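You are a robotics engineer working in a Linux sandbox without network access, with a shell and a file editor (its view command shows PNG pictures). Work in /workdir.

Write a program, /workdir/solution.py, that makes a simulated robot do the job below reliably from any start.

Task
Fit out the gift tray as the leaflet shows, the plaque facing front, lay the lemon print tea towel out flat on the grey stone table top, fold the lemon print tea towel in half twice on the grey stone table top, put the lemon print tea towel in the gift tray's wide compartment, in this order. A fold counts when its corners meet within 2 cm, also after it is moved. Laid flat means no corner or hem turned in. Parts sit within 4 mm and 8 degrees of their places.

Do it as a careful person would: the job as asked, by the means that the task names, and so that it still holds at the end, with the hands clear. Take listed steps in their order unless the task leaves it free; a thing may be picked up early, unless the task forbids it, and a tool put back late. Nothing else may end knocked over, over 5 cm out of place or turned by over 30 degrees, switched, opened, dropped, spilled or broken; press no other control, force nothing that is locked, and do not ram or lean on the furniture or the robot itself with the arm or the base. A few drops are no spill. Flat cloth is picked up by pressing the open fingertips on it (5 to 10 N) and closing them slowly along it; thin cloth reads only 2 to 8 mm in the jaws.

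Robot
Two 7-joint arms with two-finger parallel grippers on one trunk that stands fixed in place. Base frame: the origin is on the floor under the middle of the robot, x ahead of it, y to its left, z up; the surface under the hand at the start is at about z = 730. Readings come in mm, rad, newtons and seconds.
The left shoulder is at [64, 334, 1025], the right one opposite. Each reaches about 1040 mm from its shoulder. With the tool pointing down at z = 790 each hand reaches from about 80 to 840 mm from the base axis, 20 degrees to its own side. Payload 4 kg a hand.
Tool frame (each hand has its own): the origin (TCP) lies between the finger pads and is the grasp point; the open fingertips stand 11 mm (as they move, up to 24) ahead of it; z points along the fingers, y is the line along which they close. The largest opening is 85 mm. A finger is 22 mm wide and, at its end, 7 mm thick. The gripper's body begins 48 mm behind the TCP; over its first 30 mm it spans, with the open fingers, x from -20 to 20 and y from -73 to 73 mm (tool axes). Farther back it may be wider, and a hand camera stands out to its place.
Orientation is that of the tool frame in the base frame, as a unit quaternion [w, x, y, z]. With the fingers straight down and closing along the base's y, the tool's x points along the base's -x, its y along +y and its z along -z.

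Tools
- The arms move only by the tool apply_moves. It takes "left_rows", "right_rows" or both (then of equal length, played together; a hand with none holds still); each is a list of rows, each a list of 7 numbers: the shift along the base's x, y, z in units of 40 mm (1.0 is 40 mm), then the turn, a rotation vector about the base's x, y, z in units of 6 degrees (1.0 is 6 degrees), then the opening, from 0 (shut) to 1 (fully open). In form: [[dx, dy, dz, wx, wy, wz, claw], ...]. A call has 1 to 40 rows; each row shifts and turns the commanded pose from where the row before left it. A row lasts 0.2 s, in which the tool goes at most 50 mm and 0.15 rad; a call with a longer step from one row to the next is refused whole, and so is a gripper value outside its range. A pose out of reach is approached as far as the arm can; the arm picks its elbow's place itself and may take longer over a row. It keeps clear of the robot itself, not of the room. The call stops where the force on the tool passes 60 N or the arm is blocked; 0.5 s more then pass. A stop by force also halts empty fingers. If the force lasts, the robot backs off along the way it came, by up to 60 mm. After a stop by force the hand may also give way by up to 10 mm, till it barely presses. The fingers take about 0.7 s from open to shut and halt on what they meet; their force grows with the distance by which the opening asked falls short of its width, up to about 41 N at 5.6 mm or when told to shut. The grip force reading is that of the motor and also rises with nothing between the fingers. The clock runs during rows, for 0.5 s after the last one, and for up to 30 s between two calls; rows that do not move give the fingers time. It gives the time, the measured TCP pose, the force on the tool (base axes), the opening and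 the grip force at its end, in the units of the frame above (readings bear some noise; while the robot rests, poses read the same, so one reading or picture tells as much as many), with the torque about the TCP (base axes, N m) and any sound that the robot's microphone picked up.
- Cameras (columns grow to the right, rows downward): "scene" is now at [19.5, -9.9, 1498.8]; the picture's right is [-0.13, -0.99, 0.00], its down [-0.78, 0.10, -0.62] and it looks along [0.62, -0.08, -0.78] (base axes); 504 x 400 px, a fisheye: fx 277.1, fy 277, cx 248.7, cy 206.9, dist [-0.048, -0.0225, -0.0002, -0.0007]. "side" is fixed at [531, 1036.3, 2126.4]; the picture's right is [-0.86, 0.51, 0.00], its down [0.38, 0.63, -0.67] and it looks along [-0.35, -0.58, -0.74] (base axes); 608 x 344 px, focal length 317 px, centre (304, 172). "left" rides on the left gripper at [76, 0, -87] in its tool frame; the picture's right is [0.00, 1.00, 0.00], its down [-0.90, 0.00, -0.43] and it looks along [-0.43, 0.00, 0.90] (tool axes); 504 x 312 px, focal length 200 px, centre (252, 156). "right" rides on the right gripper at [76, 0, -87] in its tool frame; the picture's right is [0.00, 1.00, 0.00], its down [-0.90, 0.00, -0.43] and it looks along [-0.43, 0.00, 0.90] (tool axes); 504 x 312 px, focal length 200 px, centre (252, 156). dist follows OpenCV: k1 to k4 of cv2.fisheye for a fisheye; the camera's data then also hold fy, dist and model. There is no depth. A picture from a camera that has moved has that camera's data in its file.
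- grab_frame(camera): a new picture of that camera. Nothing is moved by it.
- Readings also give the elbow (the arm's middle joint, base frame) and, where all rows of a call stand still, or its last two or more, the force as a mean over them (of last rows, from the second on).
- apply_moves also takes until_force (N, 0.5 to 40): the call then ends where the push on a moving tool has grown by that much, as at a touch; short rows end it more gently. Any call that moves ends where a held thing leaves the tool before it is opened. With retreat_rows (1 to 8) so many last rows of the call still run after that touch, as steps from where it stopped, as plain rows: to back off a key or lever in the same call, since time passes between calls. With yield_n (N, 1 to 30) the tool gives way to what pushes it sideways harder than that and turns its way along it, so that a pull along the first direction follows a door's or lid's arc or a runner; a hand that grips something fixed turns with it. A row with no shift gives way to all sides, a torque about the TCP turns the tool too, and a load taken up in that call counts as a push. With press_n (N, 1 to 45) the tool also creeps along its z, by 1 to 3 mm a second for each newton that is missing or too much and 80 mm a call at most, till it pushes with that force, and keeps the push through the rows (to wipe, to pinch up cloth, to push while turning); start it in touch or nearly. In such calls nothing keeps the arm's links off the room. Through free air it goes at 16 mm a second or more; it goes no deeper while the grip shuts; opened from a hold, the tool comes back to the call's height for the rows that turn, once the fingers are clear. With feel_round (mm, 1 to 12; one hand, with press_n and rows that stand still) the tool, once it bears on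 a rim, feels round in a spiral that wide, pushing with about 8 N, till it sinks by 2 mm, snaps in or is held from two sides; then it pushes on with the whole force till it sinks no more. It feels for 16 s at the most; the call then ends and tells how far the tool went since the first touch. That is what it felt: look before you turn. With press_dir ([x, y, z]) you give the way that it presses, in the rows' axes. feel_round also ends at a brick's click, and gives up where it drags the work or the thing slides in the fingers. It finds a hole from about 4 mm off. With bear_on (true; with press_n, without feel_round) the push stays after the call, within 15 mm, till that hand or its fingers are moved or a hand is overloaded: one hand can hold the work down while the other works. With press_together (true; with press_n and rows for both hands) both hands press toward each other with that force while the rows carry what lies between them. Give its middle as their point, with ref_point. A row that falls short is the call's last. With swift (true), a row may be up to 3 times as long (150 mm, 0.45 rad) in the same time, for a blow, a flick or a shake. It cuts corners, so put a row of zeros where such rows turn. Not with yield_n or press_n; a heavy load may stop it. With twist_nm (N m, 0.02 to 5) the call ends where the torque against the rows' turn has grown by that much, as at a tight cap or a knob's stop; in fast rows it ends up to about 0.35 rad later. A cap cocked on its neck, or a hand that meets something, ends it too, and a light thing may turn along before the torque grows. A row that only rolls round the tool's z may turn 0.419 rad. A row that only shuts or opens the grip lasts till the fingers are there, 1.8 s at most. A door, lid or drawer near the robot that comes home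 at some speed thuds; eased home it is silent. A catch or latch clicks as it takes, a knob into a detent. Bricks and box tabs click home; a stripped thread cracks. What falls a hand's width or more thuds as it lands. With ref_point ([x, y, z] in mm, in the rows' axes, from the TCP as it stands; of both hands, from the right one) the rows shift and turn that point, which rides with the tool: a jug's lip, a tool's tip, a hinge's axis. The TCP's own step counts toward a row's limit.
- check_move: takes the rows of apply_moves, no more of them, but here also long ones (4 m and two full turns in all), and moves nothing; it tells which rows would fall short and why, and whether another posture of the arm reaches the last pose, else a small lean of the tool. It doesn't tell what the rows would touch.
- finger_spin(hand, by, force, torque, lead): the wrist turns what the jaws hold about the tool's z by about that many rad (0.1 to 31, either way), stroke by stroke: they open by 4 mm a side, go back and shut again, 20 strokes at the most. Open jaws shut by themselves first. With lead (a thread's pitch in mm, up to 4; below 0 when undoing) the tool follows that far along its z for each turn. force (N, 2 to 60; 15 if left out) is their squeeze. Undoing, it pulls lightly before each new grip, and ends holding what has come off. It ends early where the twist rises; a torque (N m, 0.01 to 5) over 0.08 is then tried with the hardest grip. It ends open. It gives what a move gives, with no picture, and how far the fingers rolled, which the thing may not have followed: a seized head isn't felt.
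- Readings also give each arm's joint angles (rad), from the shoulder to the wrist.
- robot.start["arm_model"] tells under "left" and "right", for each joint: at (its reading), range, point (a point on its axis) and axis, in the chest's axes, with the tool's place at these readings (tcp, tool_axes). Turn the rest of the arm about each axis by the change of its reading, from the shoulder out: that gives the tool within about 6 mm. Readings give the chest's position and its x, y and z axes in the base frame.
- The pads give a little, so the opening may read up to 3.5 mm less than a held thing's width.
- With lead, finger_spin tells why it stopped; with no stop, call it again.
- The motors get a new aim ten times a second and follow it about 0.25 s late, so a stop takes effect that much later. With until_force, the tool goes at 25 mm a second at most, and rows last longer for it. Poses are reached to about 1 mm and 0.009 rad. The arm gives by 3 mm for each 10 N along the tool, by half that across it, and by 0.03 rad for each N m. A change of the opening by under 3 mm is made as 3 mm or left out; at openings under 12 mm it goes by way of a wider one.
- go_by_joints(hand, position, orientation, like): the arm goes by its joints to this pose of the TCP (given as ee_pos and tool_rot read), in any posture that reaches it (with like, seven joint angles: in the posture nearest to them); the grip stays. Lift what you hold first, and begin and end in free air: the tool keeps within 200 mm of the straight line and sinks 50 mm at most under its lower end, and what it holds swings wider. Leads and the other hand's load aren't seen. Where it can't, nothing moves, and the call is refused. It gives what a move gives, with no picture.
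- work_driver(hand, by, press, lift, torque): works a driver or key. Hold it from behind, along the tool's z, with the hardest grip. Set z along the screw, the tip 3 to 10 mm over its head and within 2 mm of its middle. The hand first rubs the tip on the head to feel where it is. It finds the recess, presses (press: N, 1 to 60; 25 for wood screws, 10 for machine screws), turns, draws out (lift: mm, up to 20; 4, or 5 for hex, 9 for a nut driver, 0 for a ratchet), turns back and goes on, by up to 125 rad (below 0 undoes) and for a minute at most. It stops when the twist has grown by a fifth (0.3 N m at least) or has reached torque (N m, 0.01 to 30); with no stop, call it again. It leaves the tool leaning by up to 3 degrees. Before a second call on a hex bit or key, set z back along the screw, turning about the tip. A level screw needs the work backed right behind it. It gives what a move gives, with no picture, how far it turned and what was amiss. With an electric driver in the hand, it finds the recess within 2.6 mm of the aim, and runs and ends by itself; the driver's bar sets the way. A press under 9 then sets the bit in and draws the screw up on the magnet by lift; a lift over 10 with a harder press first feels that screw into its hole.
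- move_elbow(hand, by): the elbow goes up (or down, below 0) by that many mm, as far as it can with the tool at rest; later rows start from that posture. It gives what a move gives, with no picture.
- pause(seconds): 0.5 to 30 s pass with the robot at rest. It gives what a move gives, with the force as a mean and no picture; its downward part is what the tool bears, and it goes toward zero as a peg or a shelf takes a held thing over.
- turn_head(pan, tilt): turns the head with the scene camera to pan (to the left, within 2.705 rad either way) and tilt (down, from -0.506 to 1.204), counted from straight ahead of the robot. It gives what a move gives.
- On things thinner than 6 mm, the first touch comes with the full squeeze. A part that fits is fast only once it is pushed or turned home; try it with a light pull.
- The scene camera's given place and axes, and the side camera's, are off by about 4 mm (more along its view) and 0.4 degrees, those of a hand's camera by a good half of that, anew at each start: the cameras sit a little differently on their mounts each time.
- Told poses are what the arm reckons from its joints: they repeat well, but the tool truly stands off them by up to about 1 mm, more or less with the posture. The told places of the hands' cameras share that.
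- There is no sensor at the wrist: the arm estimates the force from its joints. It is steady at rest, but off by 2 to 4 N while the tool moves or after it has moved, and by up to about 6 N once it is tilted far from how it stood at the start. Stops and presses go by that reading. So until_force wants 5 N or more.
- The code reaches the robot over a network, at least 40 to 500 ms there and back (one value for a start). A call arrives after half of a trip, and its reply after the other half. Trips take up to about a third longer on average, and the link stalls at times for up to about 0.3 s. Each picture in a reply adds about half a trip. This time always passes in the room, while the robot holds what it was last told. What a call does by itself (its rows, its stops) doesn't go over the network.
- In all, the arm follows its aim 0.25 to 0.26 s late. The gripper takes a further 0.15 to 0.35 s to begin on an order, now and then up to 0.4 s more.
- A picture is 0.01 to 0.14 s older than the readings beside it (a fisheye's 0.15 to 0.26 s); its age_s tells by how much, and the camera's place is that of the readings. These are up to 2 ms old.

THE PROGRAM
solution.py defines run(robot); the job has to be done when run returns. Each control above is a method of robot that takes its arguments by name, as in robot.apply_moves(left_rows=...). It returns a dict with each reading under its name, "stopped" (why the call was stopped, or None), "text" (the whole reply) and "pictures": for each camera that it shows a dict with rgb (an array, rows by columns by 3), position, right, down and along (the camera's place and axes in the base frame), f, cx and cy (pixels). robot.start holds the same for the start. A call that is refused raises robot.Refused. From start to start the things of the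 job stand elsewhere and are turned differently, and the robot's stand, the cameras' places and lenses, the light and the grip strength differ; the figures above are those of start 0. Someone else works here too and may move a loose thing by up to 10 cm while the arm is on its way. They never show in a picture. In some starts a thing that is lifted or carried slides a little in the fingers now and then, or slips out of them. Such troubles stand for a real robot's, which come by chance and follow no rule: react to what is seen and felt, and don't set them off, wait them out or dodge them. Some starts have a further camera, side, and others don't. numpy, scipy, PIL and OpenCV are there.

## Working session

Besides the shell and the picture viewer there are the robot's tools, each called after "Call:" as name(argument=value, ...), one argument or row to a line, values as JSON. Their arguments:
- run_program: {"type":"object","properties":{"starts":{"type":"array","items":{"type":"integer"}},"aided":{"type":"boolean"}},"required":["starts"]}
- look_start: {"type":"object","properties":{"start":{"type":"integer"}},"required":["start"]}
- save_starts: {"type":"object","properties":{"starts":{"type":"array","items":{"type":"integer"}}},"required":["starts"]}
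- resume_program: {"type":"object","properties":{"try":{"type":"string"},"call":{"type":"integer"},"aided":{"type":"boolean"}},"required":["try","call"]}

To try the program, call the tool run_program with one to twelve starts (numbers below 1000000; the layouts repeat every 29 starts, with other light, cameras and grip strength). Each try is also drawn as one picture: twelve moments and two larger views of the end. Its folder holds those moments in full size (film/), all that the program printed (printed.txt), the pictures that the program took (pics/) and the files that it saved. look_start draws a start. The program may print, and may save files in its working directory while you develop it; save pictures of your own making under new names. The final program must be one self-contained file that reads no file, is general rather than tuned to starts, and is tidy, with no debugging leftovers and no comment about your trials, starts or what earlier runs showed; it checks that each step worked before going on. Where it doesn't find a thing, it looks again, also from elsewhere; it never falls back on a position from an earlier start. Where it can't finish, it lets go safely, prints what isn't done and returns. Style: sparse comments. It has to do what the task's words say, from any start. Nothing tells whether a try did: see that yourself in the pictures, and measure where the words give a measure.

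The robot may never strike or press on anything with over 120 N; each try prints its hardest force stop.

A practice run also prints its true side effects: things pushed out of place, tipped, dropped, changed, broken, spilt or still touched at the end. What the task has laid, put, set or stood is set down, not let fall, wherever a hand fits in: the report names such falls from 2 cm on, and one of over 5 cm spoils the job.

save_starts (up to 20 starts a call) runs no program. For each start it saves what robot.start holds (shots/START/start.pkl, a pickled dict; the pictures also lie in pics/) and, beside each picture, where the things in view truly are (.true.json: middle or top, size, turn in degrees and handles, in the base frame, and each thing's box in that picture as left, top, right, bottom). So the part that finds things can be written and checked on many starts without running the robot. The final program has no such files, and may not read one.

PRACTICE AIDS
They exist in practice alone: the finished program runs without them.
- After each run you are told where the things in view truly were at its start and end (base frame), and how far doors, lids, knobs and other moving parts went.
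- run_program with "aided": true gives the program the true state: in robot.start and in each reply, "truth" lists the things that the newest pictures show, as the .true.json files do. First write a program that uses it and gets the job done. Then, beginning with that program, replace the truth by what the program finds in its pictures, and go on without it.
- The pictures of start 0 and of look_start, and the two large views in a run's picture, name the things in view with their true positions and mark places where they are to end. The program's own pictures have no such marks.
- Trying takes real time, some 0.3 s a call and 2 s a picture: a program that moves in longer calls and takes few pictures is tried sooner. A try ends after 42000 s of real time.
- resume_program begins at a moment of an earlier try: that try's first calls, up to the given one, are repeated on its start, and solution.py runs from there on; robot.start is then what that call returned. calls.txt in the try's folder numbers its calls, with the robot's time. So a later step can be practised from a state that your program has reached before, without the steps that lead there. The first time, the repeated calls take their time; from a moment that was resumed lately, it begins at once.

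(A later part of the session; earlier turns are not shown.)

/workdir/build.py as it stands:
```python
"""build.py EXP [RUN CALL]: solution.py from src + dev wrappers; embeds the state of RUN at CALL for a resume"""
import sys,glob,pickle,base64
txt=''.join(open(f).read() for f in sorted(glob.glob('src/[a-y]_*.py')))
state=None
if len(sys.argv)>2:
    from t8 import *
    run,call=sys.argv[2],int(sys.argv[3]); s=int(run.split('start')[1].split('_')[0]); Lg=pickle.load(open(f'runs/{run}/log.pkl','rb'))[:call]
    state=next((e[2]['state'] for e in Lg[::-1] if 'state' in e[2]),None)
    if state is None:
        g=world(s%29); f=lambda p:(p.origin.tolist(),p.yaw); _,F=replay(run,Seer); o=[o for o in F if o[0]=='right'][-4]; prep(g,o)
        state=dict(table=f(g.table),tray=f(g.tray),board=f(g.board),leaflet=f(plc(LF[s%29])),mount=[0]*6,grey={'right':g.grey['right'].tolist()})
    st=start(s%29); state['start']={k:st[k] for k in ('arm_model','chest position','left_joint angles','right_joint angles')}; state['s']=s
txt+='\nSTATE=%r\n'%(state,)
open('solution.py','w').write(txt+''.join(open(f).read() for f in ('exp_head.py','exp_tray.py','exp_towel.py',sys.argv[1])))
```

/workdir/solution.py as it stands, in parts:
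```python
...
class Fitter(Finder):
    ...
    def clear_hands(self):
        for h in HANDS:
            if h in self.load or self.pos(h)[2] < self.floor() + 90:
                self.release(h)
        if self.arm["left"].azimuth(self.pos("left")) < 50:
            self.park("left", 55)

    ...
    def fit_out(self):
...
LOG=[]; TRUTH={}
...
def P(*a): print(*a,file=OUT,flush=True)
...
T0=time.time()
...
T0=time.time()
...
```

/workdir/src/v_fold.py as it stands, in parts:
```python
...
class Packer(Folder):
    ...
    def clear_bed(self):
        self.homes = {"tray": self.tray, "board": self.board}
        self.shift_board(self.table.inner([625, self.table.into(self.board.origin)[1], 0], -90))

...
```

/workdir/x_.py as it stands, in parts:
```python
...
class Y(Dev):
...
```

```bash
cd /workdir && cat exp_head.py exp_tray.py exp_towel.py; cat src/s_slide.py; cat x9.py | head -30
```

```text
import time,pickle
LOG=[]; TRUTH={}
_call=Rig.call
OUT=open('out.txt','w')
def P(*a): print(*a,file=OUT,flush=True)
def call(self,name,**a):
    t=time.time(); r=_call(self,name,**a)
    for o in r.get('truth') or []: TRUTH[o['name']]=o
    LOG.append((name,a,{k:v for k,v in r.items() if k!='pictures'},time.time()-t))
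    if name=='grab_frame': pickle.dump(LOG,open('log.pkl','wb'))
    odd=[l[:130] for l in r['text'].split('\n') if 'short' in l or ('stopped' in l and 'as was asked' not in l)]
    if odd and name!='check_move': P('  !',len(LOG),odd)
    return r
Rig.call=call
def thing(g,n):
    for o in g.robot.start.get('truth') or []: TRUTH.setdefault(o['name'],o)
    for t in TRUTH.values():
        if n in t['name']: return t
NAMES={'divider':'tray divider','plaque':'gift plaque','candle':'citrus candle','green cup':'green gift cup','yellow cup':'yellow gift cup','blue cup':'blue gift cup'}
def err(a,b): return np.r_[b.into(a.origin)[:2],wrap(a.yaw-b.yaw)].round(1).tolist() if a is not None else None
def plc(o): return Place(at(o['centre'],730),o['yaw'])
def true_place(g,part):
    o=thing(g,NAMES[part.name]); return Place(o['centre'],o['yaw']-(90 if part is PLAQUE else 0),o['tilt'] if o['tilt']>10 else 0)
def L(v,n=1): return np.round(v,n).tolist()
T0=time.time()
def guarded(f):
    def run(robot):
        try: f(robot)
        except Exception:
            import traceback; P(traceback.format_exc()[-200:])
        pickle.dump(LOG,open('log.pkl','wb'))
    return run
def tdiff(g,part,pl):
    o=thing(g,NAMES[part.name])
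    if pl is None or o is None: return None
    d=pl.into(o['centre']) if not part.round else np.array(o['centre'])-pl.origin
    return '%s%s'%(L(d),' tilt%d/%.0f'%(o['tilt'],pl.tilt) if o['tilt']>2 or pl.tilt>2 else '')
def tag(*t): LOG[-1][2]['tag']=tuple((x.origin,x.R) if isinstance(x,Place) else x for x in t)
class TrayDev:
    def take_stock(s,pic,parts):
        LOG[-1][2]['mount']=s.mount; super().take_stock(pic,parts); bad=[p.name for p in parts if p not in s.places or thing(s,NAMES[p.name]) and norm(s.places[p].origin-thing(s,NAMES[p.name])['centre'])>5]
        if bad: P('stock',bad)
    def plan(s,part):
        c,f=super().plan(part); P(part.name,c.hand[0],'cost %.1f'%c.cost,PITCHES[c.pitch],'w%.0f'%c.across,'seat' if f else 'bench%.0f'%c.target.place.tilt,'c%d'%len(LOG)); return c,f
    def confirmed(s,pic,part,place,*a):
        tag('near',part.name,place); r=super().confirmed(pic,part,place,*a)
        if r is None: f,sc=s.fitted([pic],part,place); P('    unconfirmed %.2f'%sc,L(f.origin-place.origin),'true',tdiff(s,part,place))
        return r
    def sighted(s,c,o):
        r=super().sighted(c,o); P('    see',tdiff(s,c.part,r)); return r
    def insert(s,c):
        n=len(LOG); r=super().insert(c); P('    down',r,L(s.pos('right')[2]-c.end()[0][2]),[k for e in LOG[n:] for k in('press_n','feel_round') if k in e[1]]); return r
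    def is_seated(s,part):
        r=super().is_seated(part); tag('after',part.name); o=thing(s,NAMES[part.name])
        P('    seated',r,*((L(plc(thing(s,'wooden gift')).into(o['centre'])-part.seat),o['tilt']) if o else ())); return r
    def peer(s,part,place,eye):
        r=super().peer(part,place,eye); tag('peer',part.name,place,eye); P('    peer %.2f'%r[1],tdiff(s,part,r[0])); return r
    def advance(s,part):
        try: return super().advance(part)
        except Trouble as e: P('    TROUBLE',str(e)[4:],'c%d'%len(LOG),L(s.table.into(s.pos('right')),0),s.width('right')); raise
def tw(g): return thing(g,'towel')
def cor(g): return np.array(tw(g)['own_corners'])
T0=time.time()
def say(g,m):
    P('%s c=%d t=%.0f r=%.0f'%(m,len(LOG),g.now['time'],time.time()-T0),(g.table.into(cor(g))).round().astype(int).tolist(),tw(g)['lies_open'],g.width('left'),g.width('right'))
def show_cloth(c,extra=()):
    im=np.clip(c.colour*150,0,255).astype(np.uint8)[...,::-1].copy(); im[~c.seen]//=3
    ix=lambda p:tuple(int(v) for v in np.round(c.sheet.index(p)[::-1]))
    for p,h in zip(c.outline,c.hemmed):
        if not h: cv2.circle(im,ix(p),1,(255,0,255),-1)
    for n in c.tips: cv2.circle(im,ix(n.tip),7,(0,0,255) if n.true else (255,255,255),2)
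    for p in extra: cv2.drawMarker(im,ix(np.array(p)),(0,0,0),cv2.MARKER_TILTED_CROSS,9,1)
    return im
def calls():
    return len(LOG)
class Dev(TrayDev,Packer):
    n=0; im=None
    def frame(s,c):
        r=super().frame(c); f=lambda p:(p.origin.tolist(),p.yaw)
        if getattr(s,'towel',0): LOG[-1][2]['state']=dict(table=f(s.table),tray=f(s.tray),board=f(s.board),leaflet=f(s.leaflet),pack=s.pack and f(s.pack),mount=s.mount.tolist(),grey={k:v.tolist() for k,v in s.grey.items()})
        return r
    def save(s):
        k=int(np.clip(s.last.sheet.index(s.last.middle)[1]-204,0,s.im.shape[1]-407)); cv2.imwrite('cloth_%02d.png'%s.n,s.im[:400,k:k+407][::-1,::-1])
    def cloth_seen(s,*a,**k):
        c=super().cloth_seen(*a,**k); s.n+=1; s.last=c; s.im=show_cloth(c,cor(s)); s.save()
        q=c.corners; say(s,'S%d%s a=%.2f n=%d'%(s.n,a[0][0],c.area/LONG/SHORT,len(q))+(' %s %s hem=%.2f'%([round(norm(a.tip-b.tip)) for a,b in zip(q,q[1:]+q[:1])],[round(c.blunt(k)) for k in q],c.hemmed.mean()) if len(q)==4 else ''))
        return c
    def pinch(s,poses,*a,**k):
        for h,pose in poses.items() if s.im is not None else ():
            tip=pose[0]+TIP*pose[1][:,2]; ix=lambda p:tuple(int(v) for v in np.round(s.last.sheet.index(p)[::-1]))
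            o=(a[0] if a else PINCH)/2+3
            for e in (o,-o): cv2.line(s.im,ix(tip+e*pose[1][:,1]-11*unit(at(pose[1][:,0],0))),ix(tip+e*pose[1][:,1]+11*unit(at(pose[1][:,0],0))),(255,0,0) if h=='left' else (0,0,0),3)
            s.save()
        w=super().pinch(poses,*a,**k); P('   pinch',*['%s %s/%.0f'%(h,s.width(h),s.now[h+'_grasp_force']) for h in poses]); return w
    def slide(s,name,a,b,*k):
        n=len(LOG); tr=lambda:plc(thing(s,'wooden gift' if name=='tray' else 'cup board')); e0=err(a,tr()); r=super().slide(name,a,b,*k)
        P('   slid',name,'seen',e0,round(norm(a.origin-b.origin)),round(wrap(b.yaw-a.yaw)),'F',max(round(norm(e[2].get(h+'_contact_force',0))) for e in LOG[n:] for h in HANDS),'MISS'*(r is a)); return r
    def carry(s,ways,*a,**k):
        r=super().carry(ways,*a,**k)
        if k: P('   stretched',[s.width(h) for h in ways],'%.0f'%norm(s.tip('left')-s.tip('right')),'taut' if r else '')
        return r
    def lay_anew(s,line,lift):
        P('   lay flap %.0f cost %.1f span %.0f yaw %.0f swing %.0f'%(line.flap,line.cost,norm(np.subtract(*line.ends)),wrap(lift.place.yaw-s.table.yaw),lift.swing)); super().lay_anew(line,lift)
    def smooth(s,a,b): P('   smooth %.0f %.0f'%(a,norm(b[0]-b[1]))); return super().smooth(a,b)
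    def loosen(s,c): P('   loosen'); super().loosen(c)
    def put_down(s):
        import sys
        if sys.exc_info()[1]: P('   PD',str(sys.exc_info()[1])[:130])
        super().put_down()
def gaps(g):
    c=cor(g); return sorted(round(norm(c[i]-c[j])) for i in range(4) for j in range(i))
class Again:
    def __init__(s,robot):
        s.r=robot; s.start=dict(robot.start); s.start.update(robot.pause(seconds=0.5)); now=dict(s.start); s.start.update(STATE['start']); s.now=now
        s.start['pictures']={'scene':{'position':np.array([20,0,1499.])}}; s.start['truth']=robot.start.get('truth')
    def __getattr__(s,k): return getattr(s.r,k)
def resumed(robot,cls=Dev):
    r=Again(robot); g=cls(r); g.now.update(r.now); S=STATE
    g.set_table(Place(*S['table'])); g.set_tray(Place(*S['tray'])); g.set_board(Place(*S['board'])); g.leaflet=Place(*S['leaflet'])
    g.solids["leaflet"]=[easel(g.leaflet,(-215,-104,-50),(215,96,270),26)]; g.mount=np.array(S['mount'],float); g.grey={k:np.array(v) for k,v in S['grey'].items()}
    g.towel=1; g.pack=S.get('pack') and Place(*S['pack'])
    for p in PARTS: g.note(p,g.seat(p))
    return g


TIP = 23.0
BOARD_HANDLES = [((60, -98, BOARD_TOP + 2), 90, 56)]
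TRAY_HANDLES = [((-146, 0, 18), 90, 30), ((0, 134, 18), 0, 30), ((0, -134, 18), 0, 30)]


def straight(start, goal, point):
    yield [Place(start.origin + t * (goal.origin - start.origin), start.yaw + t * wrap(goal.yaw - start.yaw))
           for t in np.linspace(0, 1, 5)]


def trailing(start, goal, point):
    """Courses on which a thing held at a point follows like a trailer, so that it hardly twists the jaws."""
    axle = -at(point, 0) * (115 / norm(point[:2])) ** 2
    need = goal.out(axle) - start.out(axle)
    for bulge, delay in product(((0, 0, 0), (-25, 15, 0), (0, 35, 0), (-35, 45, 0)), (0, 0.5, 1)):
        yaws = start.yaw + wrap(goal.yaw - start.yaw) * np.clip(np.linspace(0, 2, 13) - delay, 0, 1)
        ways = np.array([direction(yaw + heading(point)) for yaw in (yaws[1:] + yaws[:-1]) / 2])
        lengths = ways @ np.linalg.solve(ways.T @ ways + 0.5 * np.eye(3), need)
        rest = need - lengths @ ways
        steps = lengths[:, None] * ways + unit(rest) * min(norm(rest), 15 + abs(lengths).sum() / 5) / len(ways)
        steps += np.diff(np.sin(np.linspace(0, np.pi, 13)))[:, None] * bulge
        yield [Place(p, yaw).inner(-axle) for p, yaw in zip(np.cumsum([start.out(axle), *steps], 0), yaws)]


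def amiss(a, b):
    """How far two places differ; below 1 they count as the same."""
    return np.hypot(norm(a.origin - b.origin) / 28, wrap(a.yaw - b.yaw) / 13)


class Slider(Fitter):
    """Slides the empty board out of the way and the tray within reach of both hands, and both back again."""

    def course_cost(self, name, stops, goal):
        """Small for a short course to the goal that keeps the tray off the leaflet, the wall and what lies to its left."""
        rest = amiss(stops[-1], goal) / amiss(stops[0], goal)
        cost = 6 * rest + 20 * (rest > 0.9) + sum(norm(a.origin - b.origin) for a, b in zip(stops, stops[1:])) / 200
        if name == "tray":
            corners = np.array([stop.out(grid_of((-150, 0, 150), (-138, 0, 138), (3,))) for stop in stops + [goal]])
            reach = self.table.into(corners)[..., 1].max(1)
            cost += max(reach.max() - max(reach[0], reach[-1]) - 25, 0) / 8
            for gaps in (self.room(corners, [thing]).min(1) for thing in ("room", "leaflet")):
                cost += max(min(gaps[0], gaps[-1], 15) - gaps.min(), 0) / 2
        return cost

    def slide(self, name, start, goal, handles, courses):
        """Slides a thing by a handle to the goal, or half of the way where that is easier; gives its new place."""
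        options, others = [], set(self.solids) - {"room", "leaflet"}
        for (point, yaw, opening), share in product(handles, (1, 2)):
            for stops in (course[:len(course) // share + 1] for course in courses(start, goal, point)):
                base = self.course_cost(name, stops, goal)
                for side, pitch, h in product((0, 180), range(-40, 41, 10), HANDS):
                    R = tool(yaw + side, pitch)
                    way = [(stop.out(point + 11 * abs(R[2, 0]) * UP - TIP * R[:, 2]), stop.R @ R) for stop in stops]
                    cost = base + (pitch / 30) ** 2
                    if all(cost < option[0] for option in options):
                        cost += self.cost(h, *way[0], 50, (name,), (0, 80)) + self.cost(h, *way[-1], 50, others, (0, 80))
                        options.append((cost + max(self.cost(h, *pose, 10, others) for pose in way), h, way, stops[-1]))
        cost, h, way, end = min(options, key=lambda option: option[0])
        if cost == np.inf:
            raise Trouble(f"the {name} cannot be reached")
        self.park(other(h), 30)
        self.travel(h, way[0][0] + 32 * UP, way[0][1], self.floor() + 130, opening)
        if not self.touch(h, way[0][0], 10):
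            self.grip(h, 0)
        held = 3 < self.width(h) < 40
        with suppress(Slipped):
            if held:
                self.move({h: way[1:]}, step=18, swing=3)
        self.release(h)
        self.park(h, 30)
        return end if held else start

    def shift_board(self, goal):
        for attempt in range(8):
            self.set_board(self.board_in(self.gaze(self.board.origin)) or self.board)
            if amiss(self.board, goal) < 1 + attempt / 12:
                return
            self.set_board(self.slide("board", self.board, goal, BOARD_HANDLES, straight))
        raise Trouble("the board does not slide to its place")

    def shift_tray(self, goal):
        for attempt in range(12):
            self.find_tray()
            for part in PARTS:
                self.note(part, self.seat(part))
            if amiss(self.tray, goal) < 1 + min(attempt, 5) / 8:
                return
            self.set_tray(self.slide("tray", self.tray, goal, TRAY_HANDLES, trailing))
        raise Trouble("the tray does not slide to its place")
def snaps(g,m=''):
    g.frame('right')
    P(m,(g.table.into(cor(g))).round().astype(int).tolist(),gaps(g),tw(g)['top_z']-730,['%s/%.0f'%(g.width(h),g.now[h+'_grasp_force']) for h in HANDS])
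class X(Dev):
    def edge_pose(s,h,clamp,out,yaw,gap,tilt):
        lean=np.radians(tilt)*left_of(out)
        return s.holding(h,at(clamp+out*gap/2,s.floor()),yaw,lean,True)
    def edge_pinch(s,clamps,out,yaws,opening,shut,drop=3.0):
        tilt=np.degrees(drop/(opening+7)); pose=lambda h,gap:s.edge_pose(h,clamps[h],out,yaws[h],gap,tilt)
        s.stand_on({h:pose(h,opening) for h in clamps},opening)
        claws=np.maximum(closing(opening),shut/JAW); lag=np.r_[claws[0],claws[:-1]]
        s.play({h:[(at(pose(h,max(g*JAW,6))[0],s.aim[h][0][2]),s.aim[h][1],c) for g,c in zip(lag,claws)] for h in clamps},press_n=8,press_dir=DOWN)
def trial(g,depth,zrev,zend,stop_at):
    cloth=g.view_bed(g.bed.origin,380); g.pack=Place(cloth.middle,90)
    a,b,c,d=cloth.quad()
    out=left_of(unit(d-a)); along=unit(d-a); opening=depth+7
    rims={h:cloth.rim(e,-out) for h,e in (('right',a+INS*along),('left',d-22*along))}
    clamps={h:rims[h]-depth*out for h in rims}
    yaws={'right':heading(out)+90,'left':heading(out)-90}
    g.edge_pinch(clamps,out,yaws,opening,0); snaps(g,'held')
    H=312-depth; r=156-depth
    way=lambda path:{h:[(at(rims[h]-(x+30)*out,g.floor()+z),yaws[h],np.zeros(3)) for x,z in path] for h in HANDS}
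    g.carry(way([(depth,15),(depth+20,100),(depth+20,H-30),(20,H+10),(-25,H+30)]+[(-30,H+30)]*5),24); snaps(g,'hung')
    X0=H-zrev+8
    g.carry(way([(-25,H+15),(25,H-20),(X0,zrev)]),20); snaps(g,'half')
    c0=X0-6; R=c0-stop_at
    g.carry(way([(c0-R*np.sin(t),zend+(zrev-zend)*np.cos(t)) for t in np.radians([15,30,45,60,75,90])]),20); snaps(g,'laid')
    g.play({h:[(p+t*22*out,R,opening/JAW*c) for t,c in ((0,0.4),(0.3,0.7),(0.7,1),(1,1),(1,1))] for h,(p,R) in g.aim.items()}); snaps(g,'open')
    g.move({h:[(p+z*UP,R) for z in (15,60)] for h,(p,R) in g.aim.items()},step=15); snaps(g,'off')
INS=18
```

```bash
cd /workdir && cat > x30.py <<'EOF'
@guarded
def run(robot):
    g=Y(robot)
    try:
        g.fit_out(); P('FITTED c=%d r=%.0f'%(len(LOG),time.time()-T0)); g.clear_bed(); P('DONE c=%d r=%.0f'%(len(LOG),time.time()-T0))
    except Trouble as e:
        P('TRAY FAILED',e,'c=%d'%len(LOG))
        with suppress(Trouble): g.clear_hands()
EOF
cat xy.py x30.py > x_.py && python3 build.py x_.py && python3 -m py_compile solution.py && cat src/v_fold.py
```

```text
SLANT, BITE, EAR = 50.0, 24.0, 31.0
CUFF, DEEP_CUFF, STRADDLE = 41.0, 54.0, 78.0
TWO_LAYERS, FOUR_LAYERS, WAD = 2.2, 3.7, 9.5
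HALVED, QUARTERED = (225, 316), (232, 160)
ARC = ((0.9, 0.18), (0.55, 0.56), (0.15, 0.83), (-0.2, 0.8), (-0.55, 0.58), (-0.8, 0.3), (-0.94, 0.11), (-1, -0.03))
WIDE = np.array([-46.0, 0.0, 0.0])
INTO_TRAY = ((-70, 215), (0, 210), (14, 178), (2, 135), (-60, 60), (-95, 30))


def leaning(toward, degrees):
    """The lean of a hand whose body tips this way."""
    return np.radians(degrees) * left_of(toward)


class Flap:
    """The half of the once folded towel that is turned over: its hem runs from the folded edge to the open corner."""

    def __init__(self, hem, goal):
        self.hem, self.goal, self.length = hem, goal, norm(hem[1] - hem[0])
        self.along = unit(hem[1] - hem[0])
        self.out = left_of(self.along) * np.sign(left_of(self.along) @ (hem[0] - goal[0]))
        self.yaw = heading(-self.along)

    def astride(self, s, opening, spin=0.0, depth=BITE, height=1.5, slant=SLANT):
        """A slanted pose with one fingertip on the table under the hem."""
        R = joined(self.yaw, leaning(self.out, slant))
        R = turn(R[:, 2], spin * np.sign(np.cross(R[:, 2], UP) @ self.along)) @ R
        up = R[:, 1] * np.sign(R[2, 1])
        nose = self.hem[0] + s * self.along - depth * self.out + (7 * up[2] + 11 * abs(R[2, 0]) + height) * UP
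        return nose + opening / 2 * up - tip_ahead(opening) * R[:, 2], R, opening / JAW

    def across(self, tip):
        """The points of the hem and of the opposite side that lie abreast of a fingertip."""
        share = (tip - self.hem[0]) @ self.along / self.length
        return [ends[0] + share * (ends[1] - ends[0]) for ends in (self.hem, self.goal)]

    def over(self, h, tip, arc, end=None):
        """Stops on the arc that takes a point of the flap to its mirror image, or shifted so that they end above a given point."""
        a, b = self.across(tip)
        radius, leans = (tip - (a + b) / 2) @ unit(a - b), (-30, 0, SLANT) if h == "right" else (-45, 0, 0)
        centre = (a + b) / 2 if end is None else end + radius * unit(a - b)
        return [(centre + radius * x * unit(a - b) + (radius * z + 13) * UP, self.yaw, leaning(self.out, np.interp(x, (-0.8, 0.2, 0.95), leans)))
                for x, z in arc]


class Folder(Spreader):
    """Folds the spread towel twice."""

    pack = None

    def folding_places(self, behind):
        """Places for the first fold, those first where the second is easiest."""
        def strain(place):
            flap = Flap(*(place.out([[LONG / 4, y, 0], [-LONG / 4, y, 0]]) for y in (-SHORT / 2, SHORT / 2)))
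            threading = max(self.cost("right", *flap.astride(*stop)[:2], stop[1]) for stop in ((70, 68, 40, -35), (200, 34)))
            turning = self.way_cost({h: flap.over(h, flap.hem[0] - BITE * flap.out + s * flap.along, ARC[::7]) for h, s in zip(HANDS, (22, 200))})
            return turning + threading + self.pinch_cost("left", flap.hem[0] - BITE * flap.out, flap.yaw + 90)[0]
        places = [Place([x, y, self.floor()], 13) for x in (420, 440, 460) for y in (-35, -10, -60, 15, -80, -100)]
        return sorted((place for place in places if self.has_room(place, behind, LONG / 2 + 60, SHORT - 30)), key=strain)[:4]

    def first_fold(self, cloth):
        """Lifted along its middle line, the halves hang evenly and are laid down together."""
        corners = cloth.squared()
        a, b, c, d = np.roll(corners, int(norm(corners[0] - corners[1]) < norm(corners[1] - corners[2])), 0)
        ends, start, hang = cloth.across((a + b) / 2, (c + d) / 2, INSET + 1), -LONG / 4 - 80, (LONG - PINCH) / 2
        pairs = [pair + 2 * left_of(unit(pair[0] - pair[1])) for pair in (ends, ends[::-1])]
        lift = self.best_lift(pairs, [(place, drape(start, hang - LONG / 4, hang)) for place in self.folding_places(-start)])[1]
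        if lift is None:
            self.loosen(cloth)
            raise Trouble("the hands do not reach the towel together")
        self.pinch_both(lift, (PINCH, 58, 66), (a + d - b - c) / 2 @ unit(ends[1] - ends[0]) - 3.5)
        self.carry(lift.rise(), 24)
        self.carry(lift.onward(), 24)
        self.let_go(HANDS, 26)
        self.pack = lift.place

    def edge_pinch(self, h, edge, out, yaw, cuff):
        """One finger holds the cloth down while the other, rolled down onto the table, pushes its edge in till all layers rise."""
        def pose(gap):
            return self.holding(h, edge + (gap / 2 - cuff) * out, yaw, leaning(out, 3.1 * min(CUFF / cuff, 1)), True)
        self.stand_on({h: pose(cuff + 7)}, cuff + 7)
        claws = closing(cuff + 7)
        poses = [pose(max(claw * JAW, 6)) for claw in np.r_[claws[0], claws]]
        self.play({h: [(at(p, self.aim[h][0][2]), R, claw) for (p, R), claw in zip(poses, claws)]}, press_n=8, press_dir=DOWN)

    def stand_by(self, flap, h):
        self.travel(h, *flap.astride(75, 68, 40, -40, 30)[:2], self.floor() + 130, 68)

    def trace(self, flap, h, start, end, drawn_in):
        """The other hand lifts the folded corner that it holds till this one has all hems between its fingers; a thick pack
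        is first covered by the upper finger. Then the corner is pinned down, and this hand slides along the hems and grips their end."""
        helper, depth = other(h), BITE + 9 + drawn_in
        tip, yaw = at(self.tip(helper), self.floor()), self.yaw(helper)
        lifted = [(tip + (ahead + drawn_in / 3) * flap.along + z * (UP - (15 - drawn_in) / 60 * flap.out), yaw, leaning(-flap.out, lean))
                  for ahead, z, lean in ((1, 25, 5), (17, 64, 22), (7, 38, 22), (1, 12, 21))]
        if drawn_in:
            self.carry({helper: lifted[3:]}, 15)
            self.go(h, *flap.astride(start + 8, JAW, 30, -7, slant=45), step=15)
        self.carry({helper: lifted[bool(drawn_in):2]}, 15)
        entry = flap.astride(start + 4, JAW, 32, depth - 25) if drawn_in else flap.astride(start, 68, 40, -30)
        self.move({h: [entry, flap.astride(start, 68, 40, depth)]}, step=12)
        self.move({h: [flap.astride(start + 16, 54, 22, depth - 2), flap.astride(start + 26, 36, 0, depth - 6)],
                   **self.posed({helper: lifted[2:]})}, step=8)
        self.touch(helper, self.aim[helper][0] - 20 * UP)
        self.go(h, *flap.astride(end, 34), step=10)
        gaps = [34, 34, 28, 22, 16, 11, 0, 0, 0]
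        self.play({h: [(*flap.astride(end, max(a, 3))[:2], b / JAW) for a, b in zip(gaps, gaps[1:])]})

    def brush_off(self, h, way):
        """Opens a hand and topples the ridge that it held this way."""
        p, R = self.aim[h]
        self.move({h: [(p + s * way + z * UP, R, 30 / JAW) for s, z in ((0, 3), (8, 4), (16, 4), (55, 5), (60, 50))]}, step=12)

    def slip_off(self, h):
        """A slanted hand raises its upper finger and draws back from under the cloth."""
        p, R = self.aim[h]
        up = R[:, 1] * np.sign(R[2, 1])
        steps = ((0.1, 0), (7, 0), (11, 0), (11, 12), (11, 24), (11, 36), (11, 50), (11, 70))
        self.play({h: [(p + rise * up - back * R[:, 2], R, 26 / JAW) for rise, back in steps]})

    def unroll(self, h, way, opening):
        """Opens a hand so that only the rear finger moves, and sweeps what it held flat this way."""
        p, R = self.aim[h]
        rear = (3 - opening / 2) * R[:, 1] * np.sign(R[:, 1] @ way)
        self.play({h: [(p + t * rear, R, opening / JAW) for t in (0.01, 0.7, 1)]})
        self.move({h: [(p + rear + x * way + z * UP, R) for x, z in ((12, 4), (48, 7), (60, 50))]}, step=15)

    def turn_over(self, flap):
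        """Just before they come down, the hands see where the corners of the lower half have slid to."""
        tips = {h: self.tip(h) for h in HANDS}
        self.carry({h: flap.over(h, tips[h], ARC[:-2]) for h in HANDS}, 20)
        lower = Flap([self.cloth_in([self.frame(h)]).outermost(corner, -SIDE[h] * flap.along - flap.out, 50)
                      for h, corner in zip(HANDS, flap.goal)], flap.hem)
        end = lower.length - min((flap.hem[1] - tips["right"]) @ flap.along, 30) - 1
        spots = {"left": (max(24, end - norm(tips["left"] - tips["right"]) - 4), CUFF + 1), "right": (end, BITE + 10)}
        self.carry({h: flap.over(h, tips[h], ARC[-2:], lower.hem[0] + s * lower.along - depth * lower.out) for h, (s, depth) in spots.items()}, 15)
        self.unroll("left", lower.out, 38)
        self.unroll("right", lower.out, 26)

    def folded(self, size, slack, bulge=13):
        """Checks the towel's shape and that its top layer reaches the open corners."""
        cloth = self.view_bed(self.pack.origin, 380)
        if not cloth.is_oblong(size, bulge) or max(norm(cloth.recess(k)) for k in ((0, 3) if size == HALVED else (3,))) > slack:
            raise Trouble("the corners of the fold do not meet")
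        return cloth

    def take_corner(self, slack):
        """Gives the flap as it lies once the right hand has both its layers close to their corner."""
        for attempt in range(4):
            a, b, c, d = self.folded(HALVED, slack + 4 * attempt, 28 if attempt else 13).squared()
            flap, width = Flap([b, a], [c, d]), norm(a - d)
            self.stand_by(flap, "right")
            self.edge_pinch("left", b - BITE * flap.out, -flap.along, flap.yaw + 90, DEEP_CUFF)
            if self.width("left") < WAD + 2 * attempt:
                self.trace(flap, "right", DEEP_CUFF + 18, flap.length - EAR, 0)
            self.brush_off("left", -flap.along)
            if TWO_LAYERS < self.width("right") < WAD:
                cloth = self.cloth_seen("left", (a + b + 2 * (c + d)) / 6, 330, self.pack.yaw + np.array([0, 20]), False)
                _, b, c, d = cloth.squared()
                a = cloth.rim(d + (width - 65) * unit(b - c), unit(c - d))
                flap = Flap([b, d + width * unit(a - d)], [c, d])
                if (flap.hem[1] - self.tip("right")) @ flap.along < EAR + 2:
                    return flap
            if self.width("right") < 20:
                self.slip_off("right")
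        raise Trouble("the fingers do not get both layers of the towel")

    def second_fold(self, slack):
        flap = self.take_corner(slack)
        self.edge_pinch("left", flap.hem[0] + 22 * flap.along, flap.out, flap.yaw, CUFF)
        self.turn_over(flap)
        self.pack = Place(sum(flap.goal) / 2 + SHORT / 4 * flap.out, heading(flap.out))


class Packer(Folder):
    """Lays the folded towel in the tray, which is slid within reach of both hands for that."""

    def __init__(self, robot):
        super().__init__(robot)
        self.homes, self.served = {}, False

    def clear_bed(self):
        self.homes = {"tray": self.tray, "board": self.board}
        self.shift_board(self.table.inner([625, self.table.into(self.board.origin)[1], 0], -90))

    def swivel(self, cloth):
        """Turns the folded towel under the fingertips till the left hand gets at its hems."""
        middle = cloth.box()[0]
        goal = Place(at([max(middle.origin[0], 465), middle.origin[1]], self.floor()), -17)
        (p, R), (q, S) = (self.holding("right", at(place.origin, self.floor() - TIP + tip_ahead(JAW)), place.yaw + 90, level=True)
                          for place in (middle, goal))
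        self.stand_on({"right": (p, R)}, JAW)
        self.move({"right": [(self.aim["right"][0] + q - p, S)]}, step=8, swing=3, press_n=5, press_dir=DOWN)
        self.go("right", self.aim["right"][0] + 60 * UP)
        self.pack = goal

    def squeeze(self, h, spot, yaw):
        """The fingers stand on the table on both sides of a corner and push its edges together, so that all layers rise."""
        p, R = self.pinch_cost(h, spot, yaw, STRADDLE)[1]
        self.stand_on({h: (p, R)}, STRADDLE)
        claws = np.repeat(closing(STRADDLE), 2)[1:-3]
        with suppress(Slipped):
            self.play({h: [(at(p, self.aim[h][0][2] + tip_ahead(gap) - tip_ahead(STRADDLE)), R, claw)
                           for gap, claw in zip(np.r_[STRADDLE, STRADDLE, claws * JAW], claws)]}, press_n=6, press_dir=DOWN)

    def take_pack(self, slack):
        """The right hand takes the folded corner, the left all four open ones."""
        for attempt in range(4):
            a, b, c, d = self.folded(QUARTERED, slack, 30).squared()
            flap = Flap([c, d], [b, a])
            inward = unit(flap.along - flap.out)
            self.stand_by(flap, "left")
            with suppress(Slipped):
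                self.squeeze("right", c + (26 + 2 * attempt) * inward, heading(-inward))
                self.trace(flap, "left", 62, flap.length - EAR - 5, 15)
                if self.width("left") > FOUR_LAYERS and self.width("right") > TWO_LAYERS:
                    return flap
            self.let_go(["right"], 50, 50)
            self.slip_off("left")
        raise Trouble("the fingers do not get all layers of the folded towel")

    def serving(self, span):
        """The stops at which the hands, this far apart on the hems, lay the towel down from the divider on."""
        tray = self.tray
        return {"left": [(tray.out([x, 7 - span / 2, z]), tray.yaw + 90, leaning(-tray.R[:, 0], 40)) for x, z in INTO_TRAY],
                "right": [(tray.out([x, 7 + span / 2, z]), tray.yaw + 135, UPRIGHT) for x, z in INTO_TRAY]}

    def lift_in(self, flap):
        tips = {h: self.tip(h) for h in HANDS}
        place, _, rim = self.tray_by_rim(self.gaze(self.tray.origin))
        if rim.mean() > 0.38 and norm(place.origin - self.tray.origin) > 22:
            self.set_tray(place)
        ways = self.serving(norm((tips["left"] - tips["right"])[:2]))
        self.carry({h: [(tips[h] - x * flap.out + z * UP, self.yaw(h), leaning(flap.out, lean * (h == "left")))
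                        for x, z, lean in ((4, 30, SLANT), (55, 140, 40), (110, 205, 40))] + ways[h][:2] for h in HANDS}, 22)
        self.carry({h: way[2:] for h, way in ways.items()}, 15)
        self.slip_off("left")
        self.let_go(HANDS, 44)

    def view_tray(self):
        self.withdraw()
        self.wait("left")
        pic = self.look("right", self.tray.out(WIDE), 360, self.tray.yaw + np.array([90, 75, 105]))
        sheet = Sheet(self.tray, (-330, -260), (200, 260), 1.5)
        cloth = Cloth(sheet, *sheet.draw([unburnt(pic)], 12), True)
        return cloth, abs(self.tray.into(sheet.points) - WIDE)[..., :2]

    def stow(self, slack):
        self.swivel(self.folded(QUARTERED, slack))
        self.served = True
        self.find_tray()
        if self.way_cost(self.serving(175)) > 0.75:
            self.shift_tray(Place([470, -420, self.floor()], -90))
        self.lift_in(self.take_pack(slack + 2))
        cloth, off = self.view_tray()
        corner = np.linalg.norm(cloth.quad() - self.tray.out([-141, -128, 0]), axis=1).argmin()
        if (off[cloth.mask] < (103, 136)).all(1).mean() < 0.9 or norm(cloth.recess(corner)) > slack + 3:
            raise Trouble("the towel does not lie neatly in the wide compartment")

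    def take_out(self):
        """Clears the wide compartment and the table for a new start."""
        for attempt in range(3):
            with suppress(Trouble):
                cloth, off = self.view_tray()
                depth = cloth.depth * (off < (60, 70)).all(-1)
                if depth.max() < 15:
                    break
                spot = cloth.sheet.points.reshape(-1, 3)[depth.argmax()] + (TRAY_FLOOR + 5) * UP
                self.pinch({"right": self.holding("right", spot, self.tray.yaw + 90, level=True)}, PINCH)
                self.draw_out("right")
        self.shift_tray(self.homes["tray"])
        self.served = False

    def pack_towel(self):
        """Whatever does not come out neat is spread out and folded again."""
        for slack in (16, 16, 16, 17, 17, 18, 19, 20, 20, 20):
            try:
                self.put_down()
                if self.served:
                    self.take_out()
                self.first_fold(self.spread())
                self.second_fold(slack)
                return self.stow(slack)
            except Lost:
                raise
            except Trouble as trouble:
                last = trouble
        raise last

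    def tidy(self):
        self.shift_tray(self.homes["tray"])
        self.shift_board(self.homes["board"])
        for h in HANDS:
            self.park(h, 30)
```

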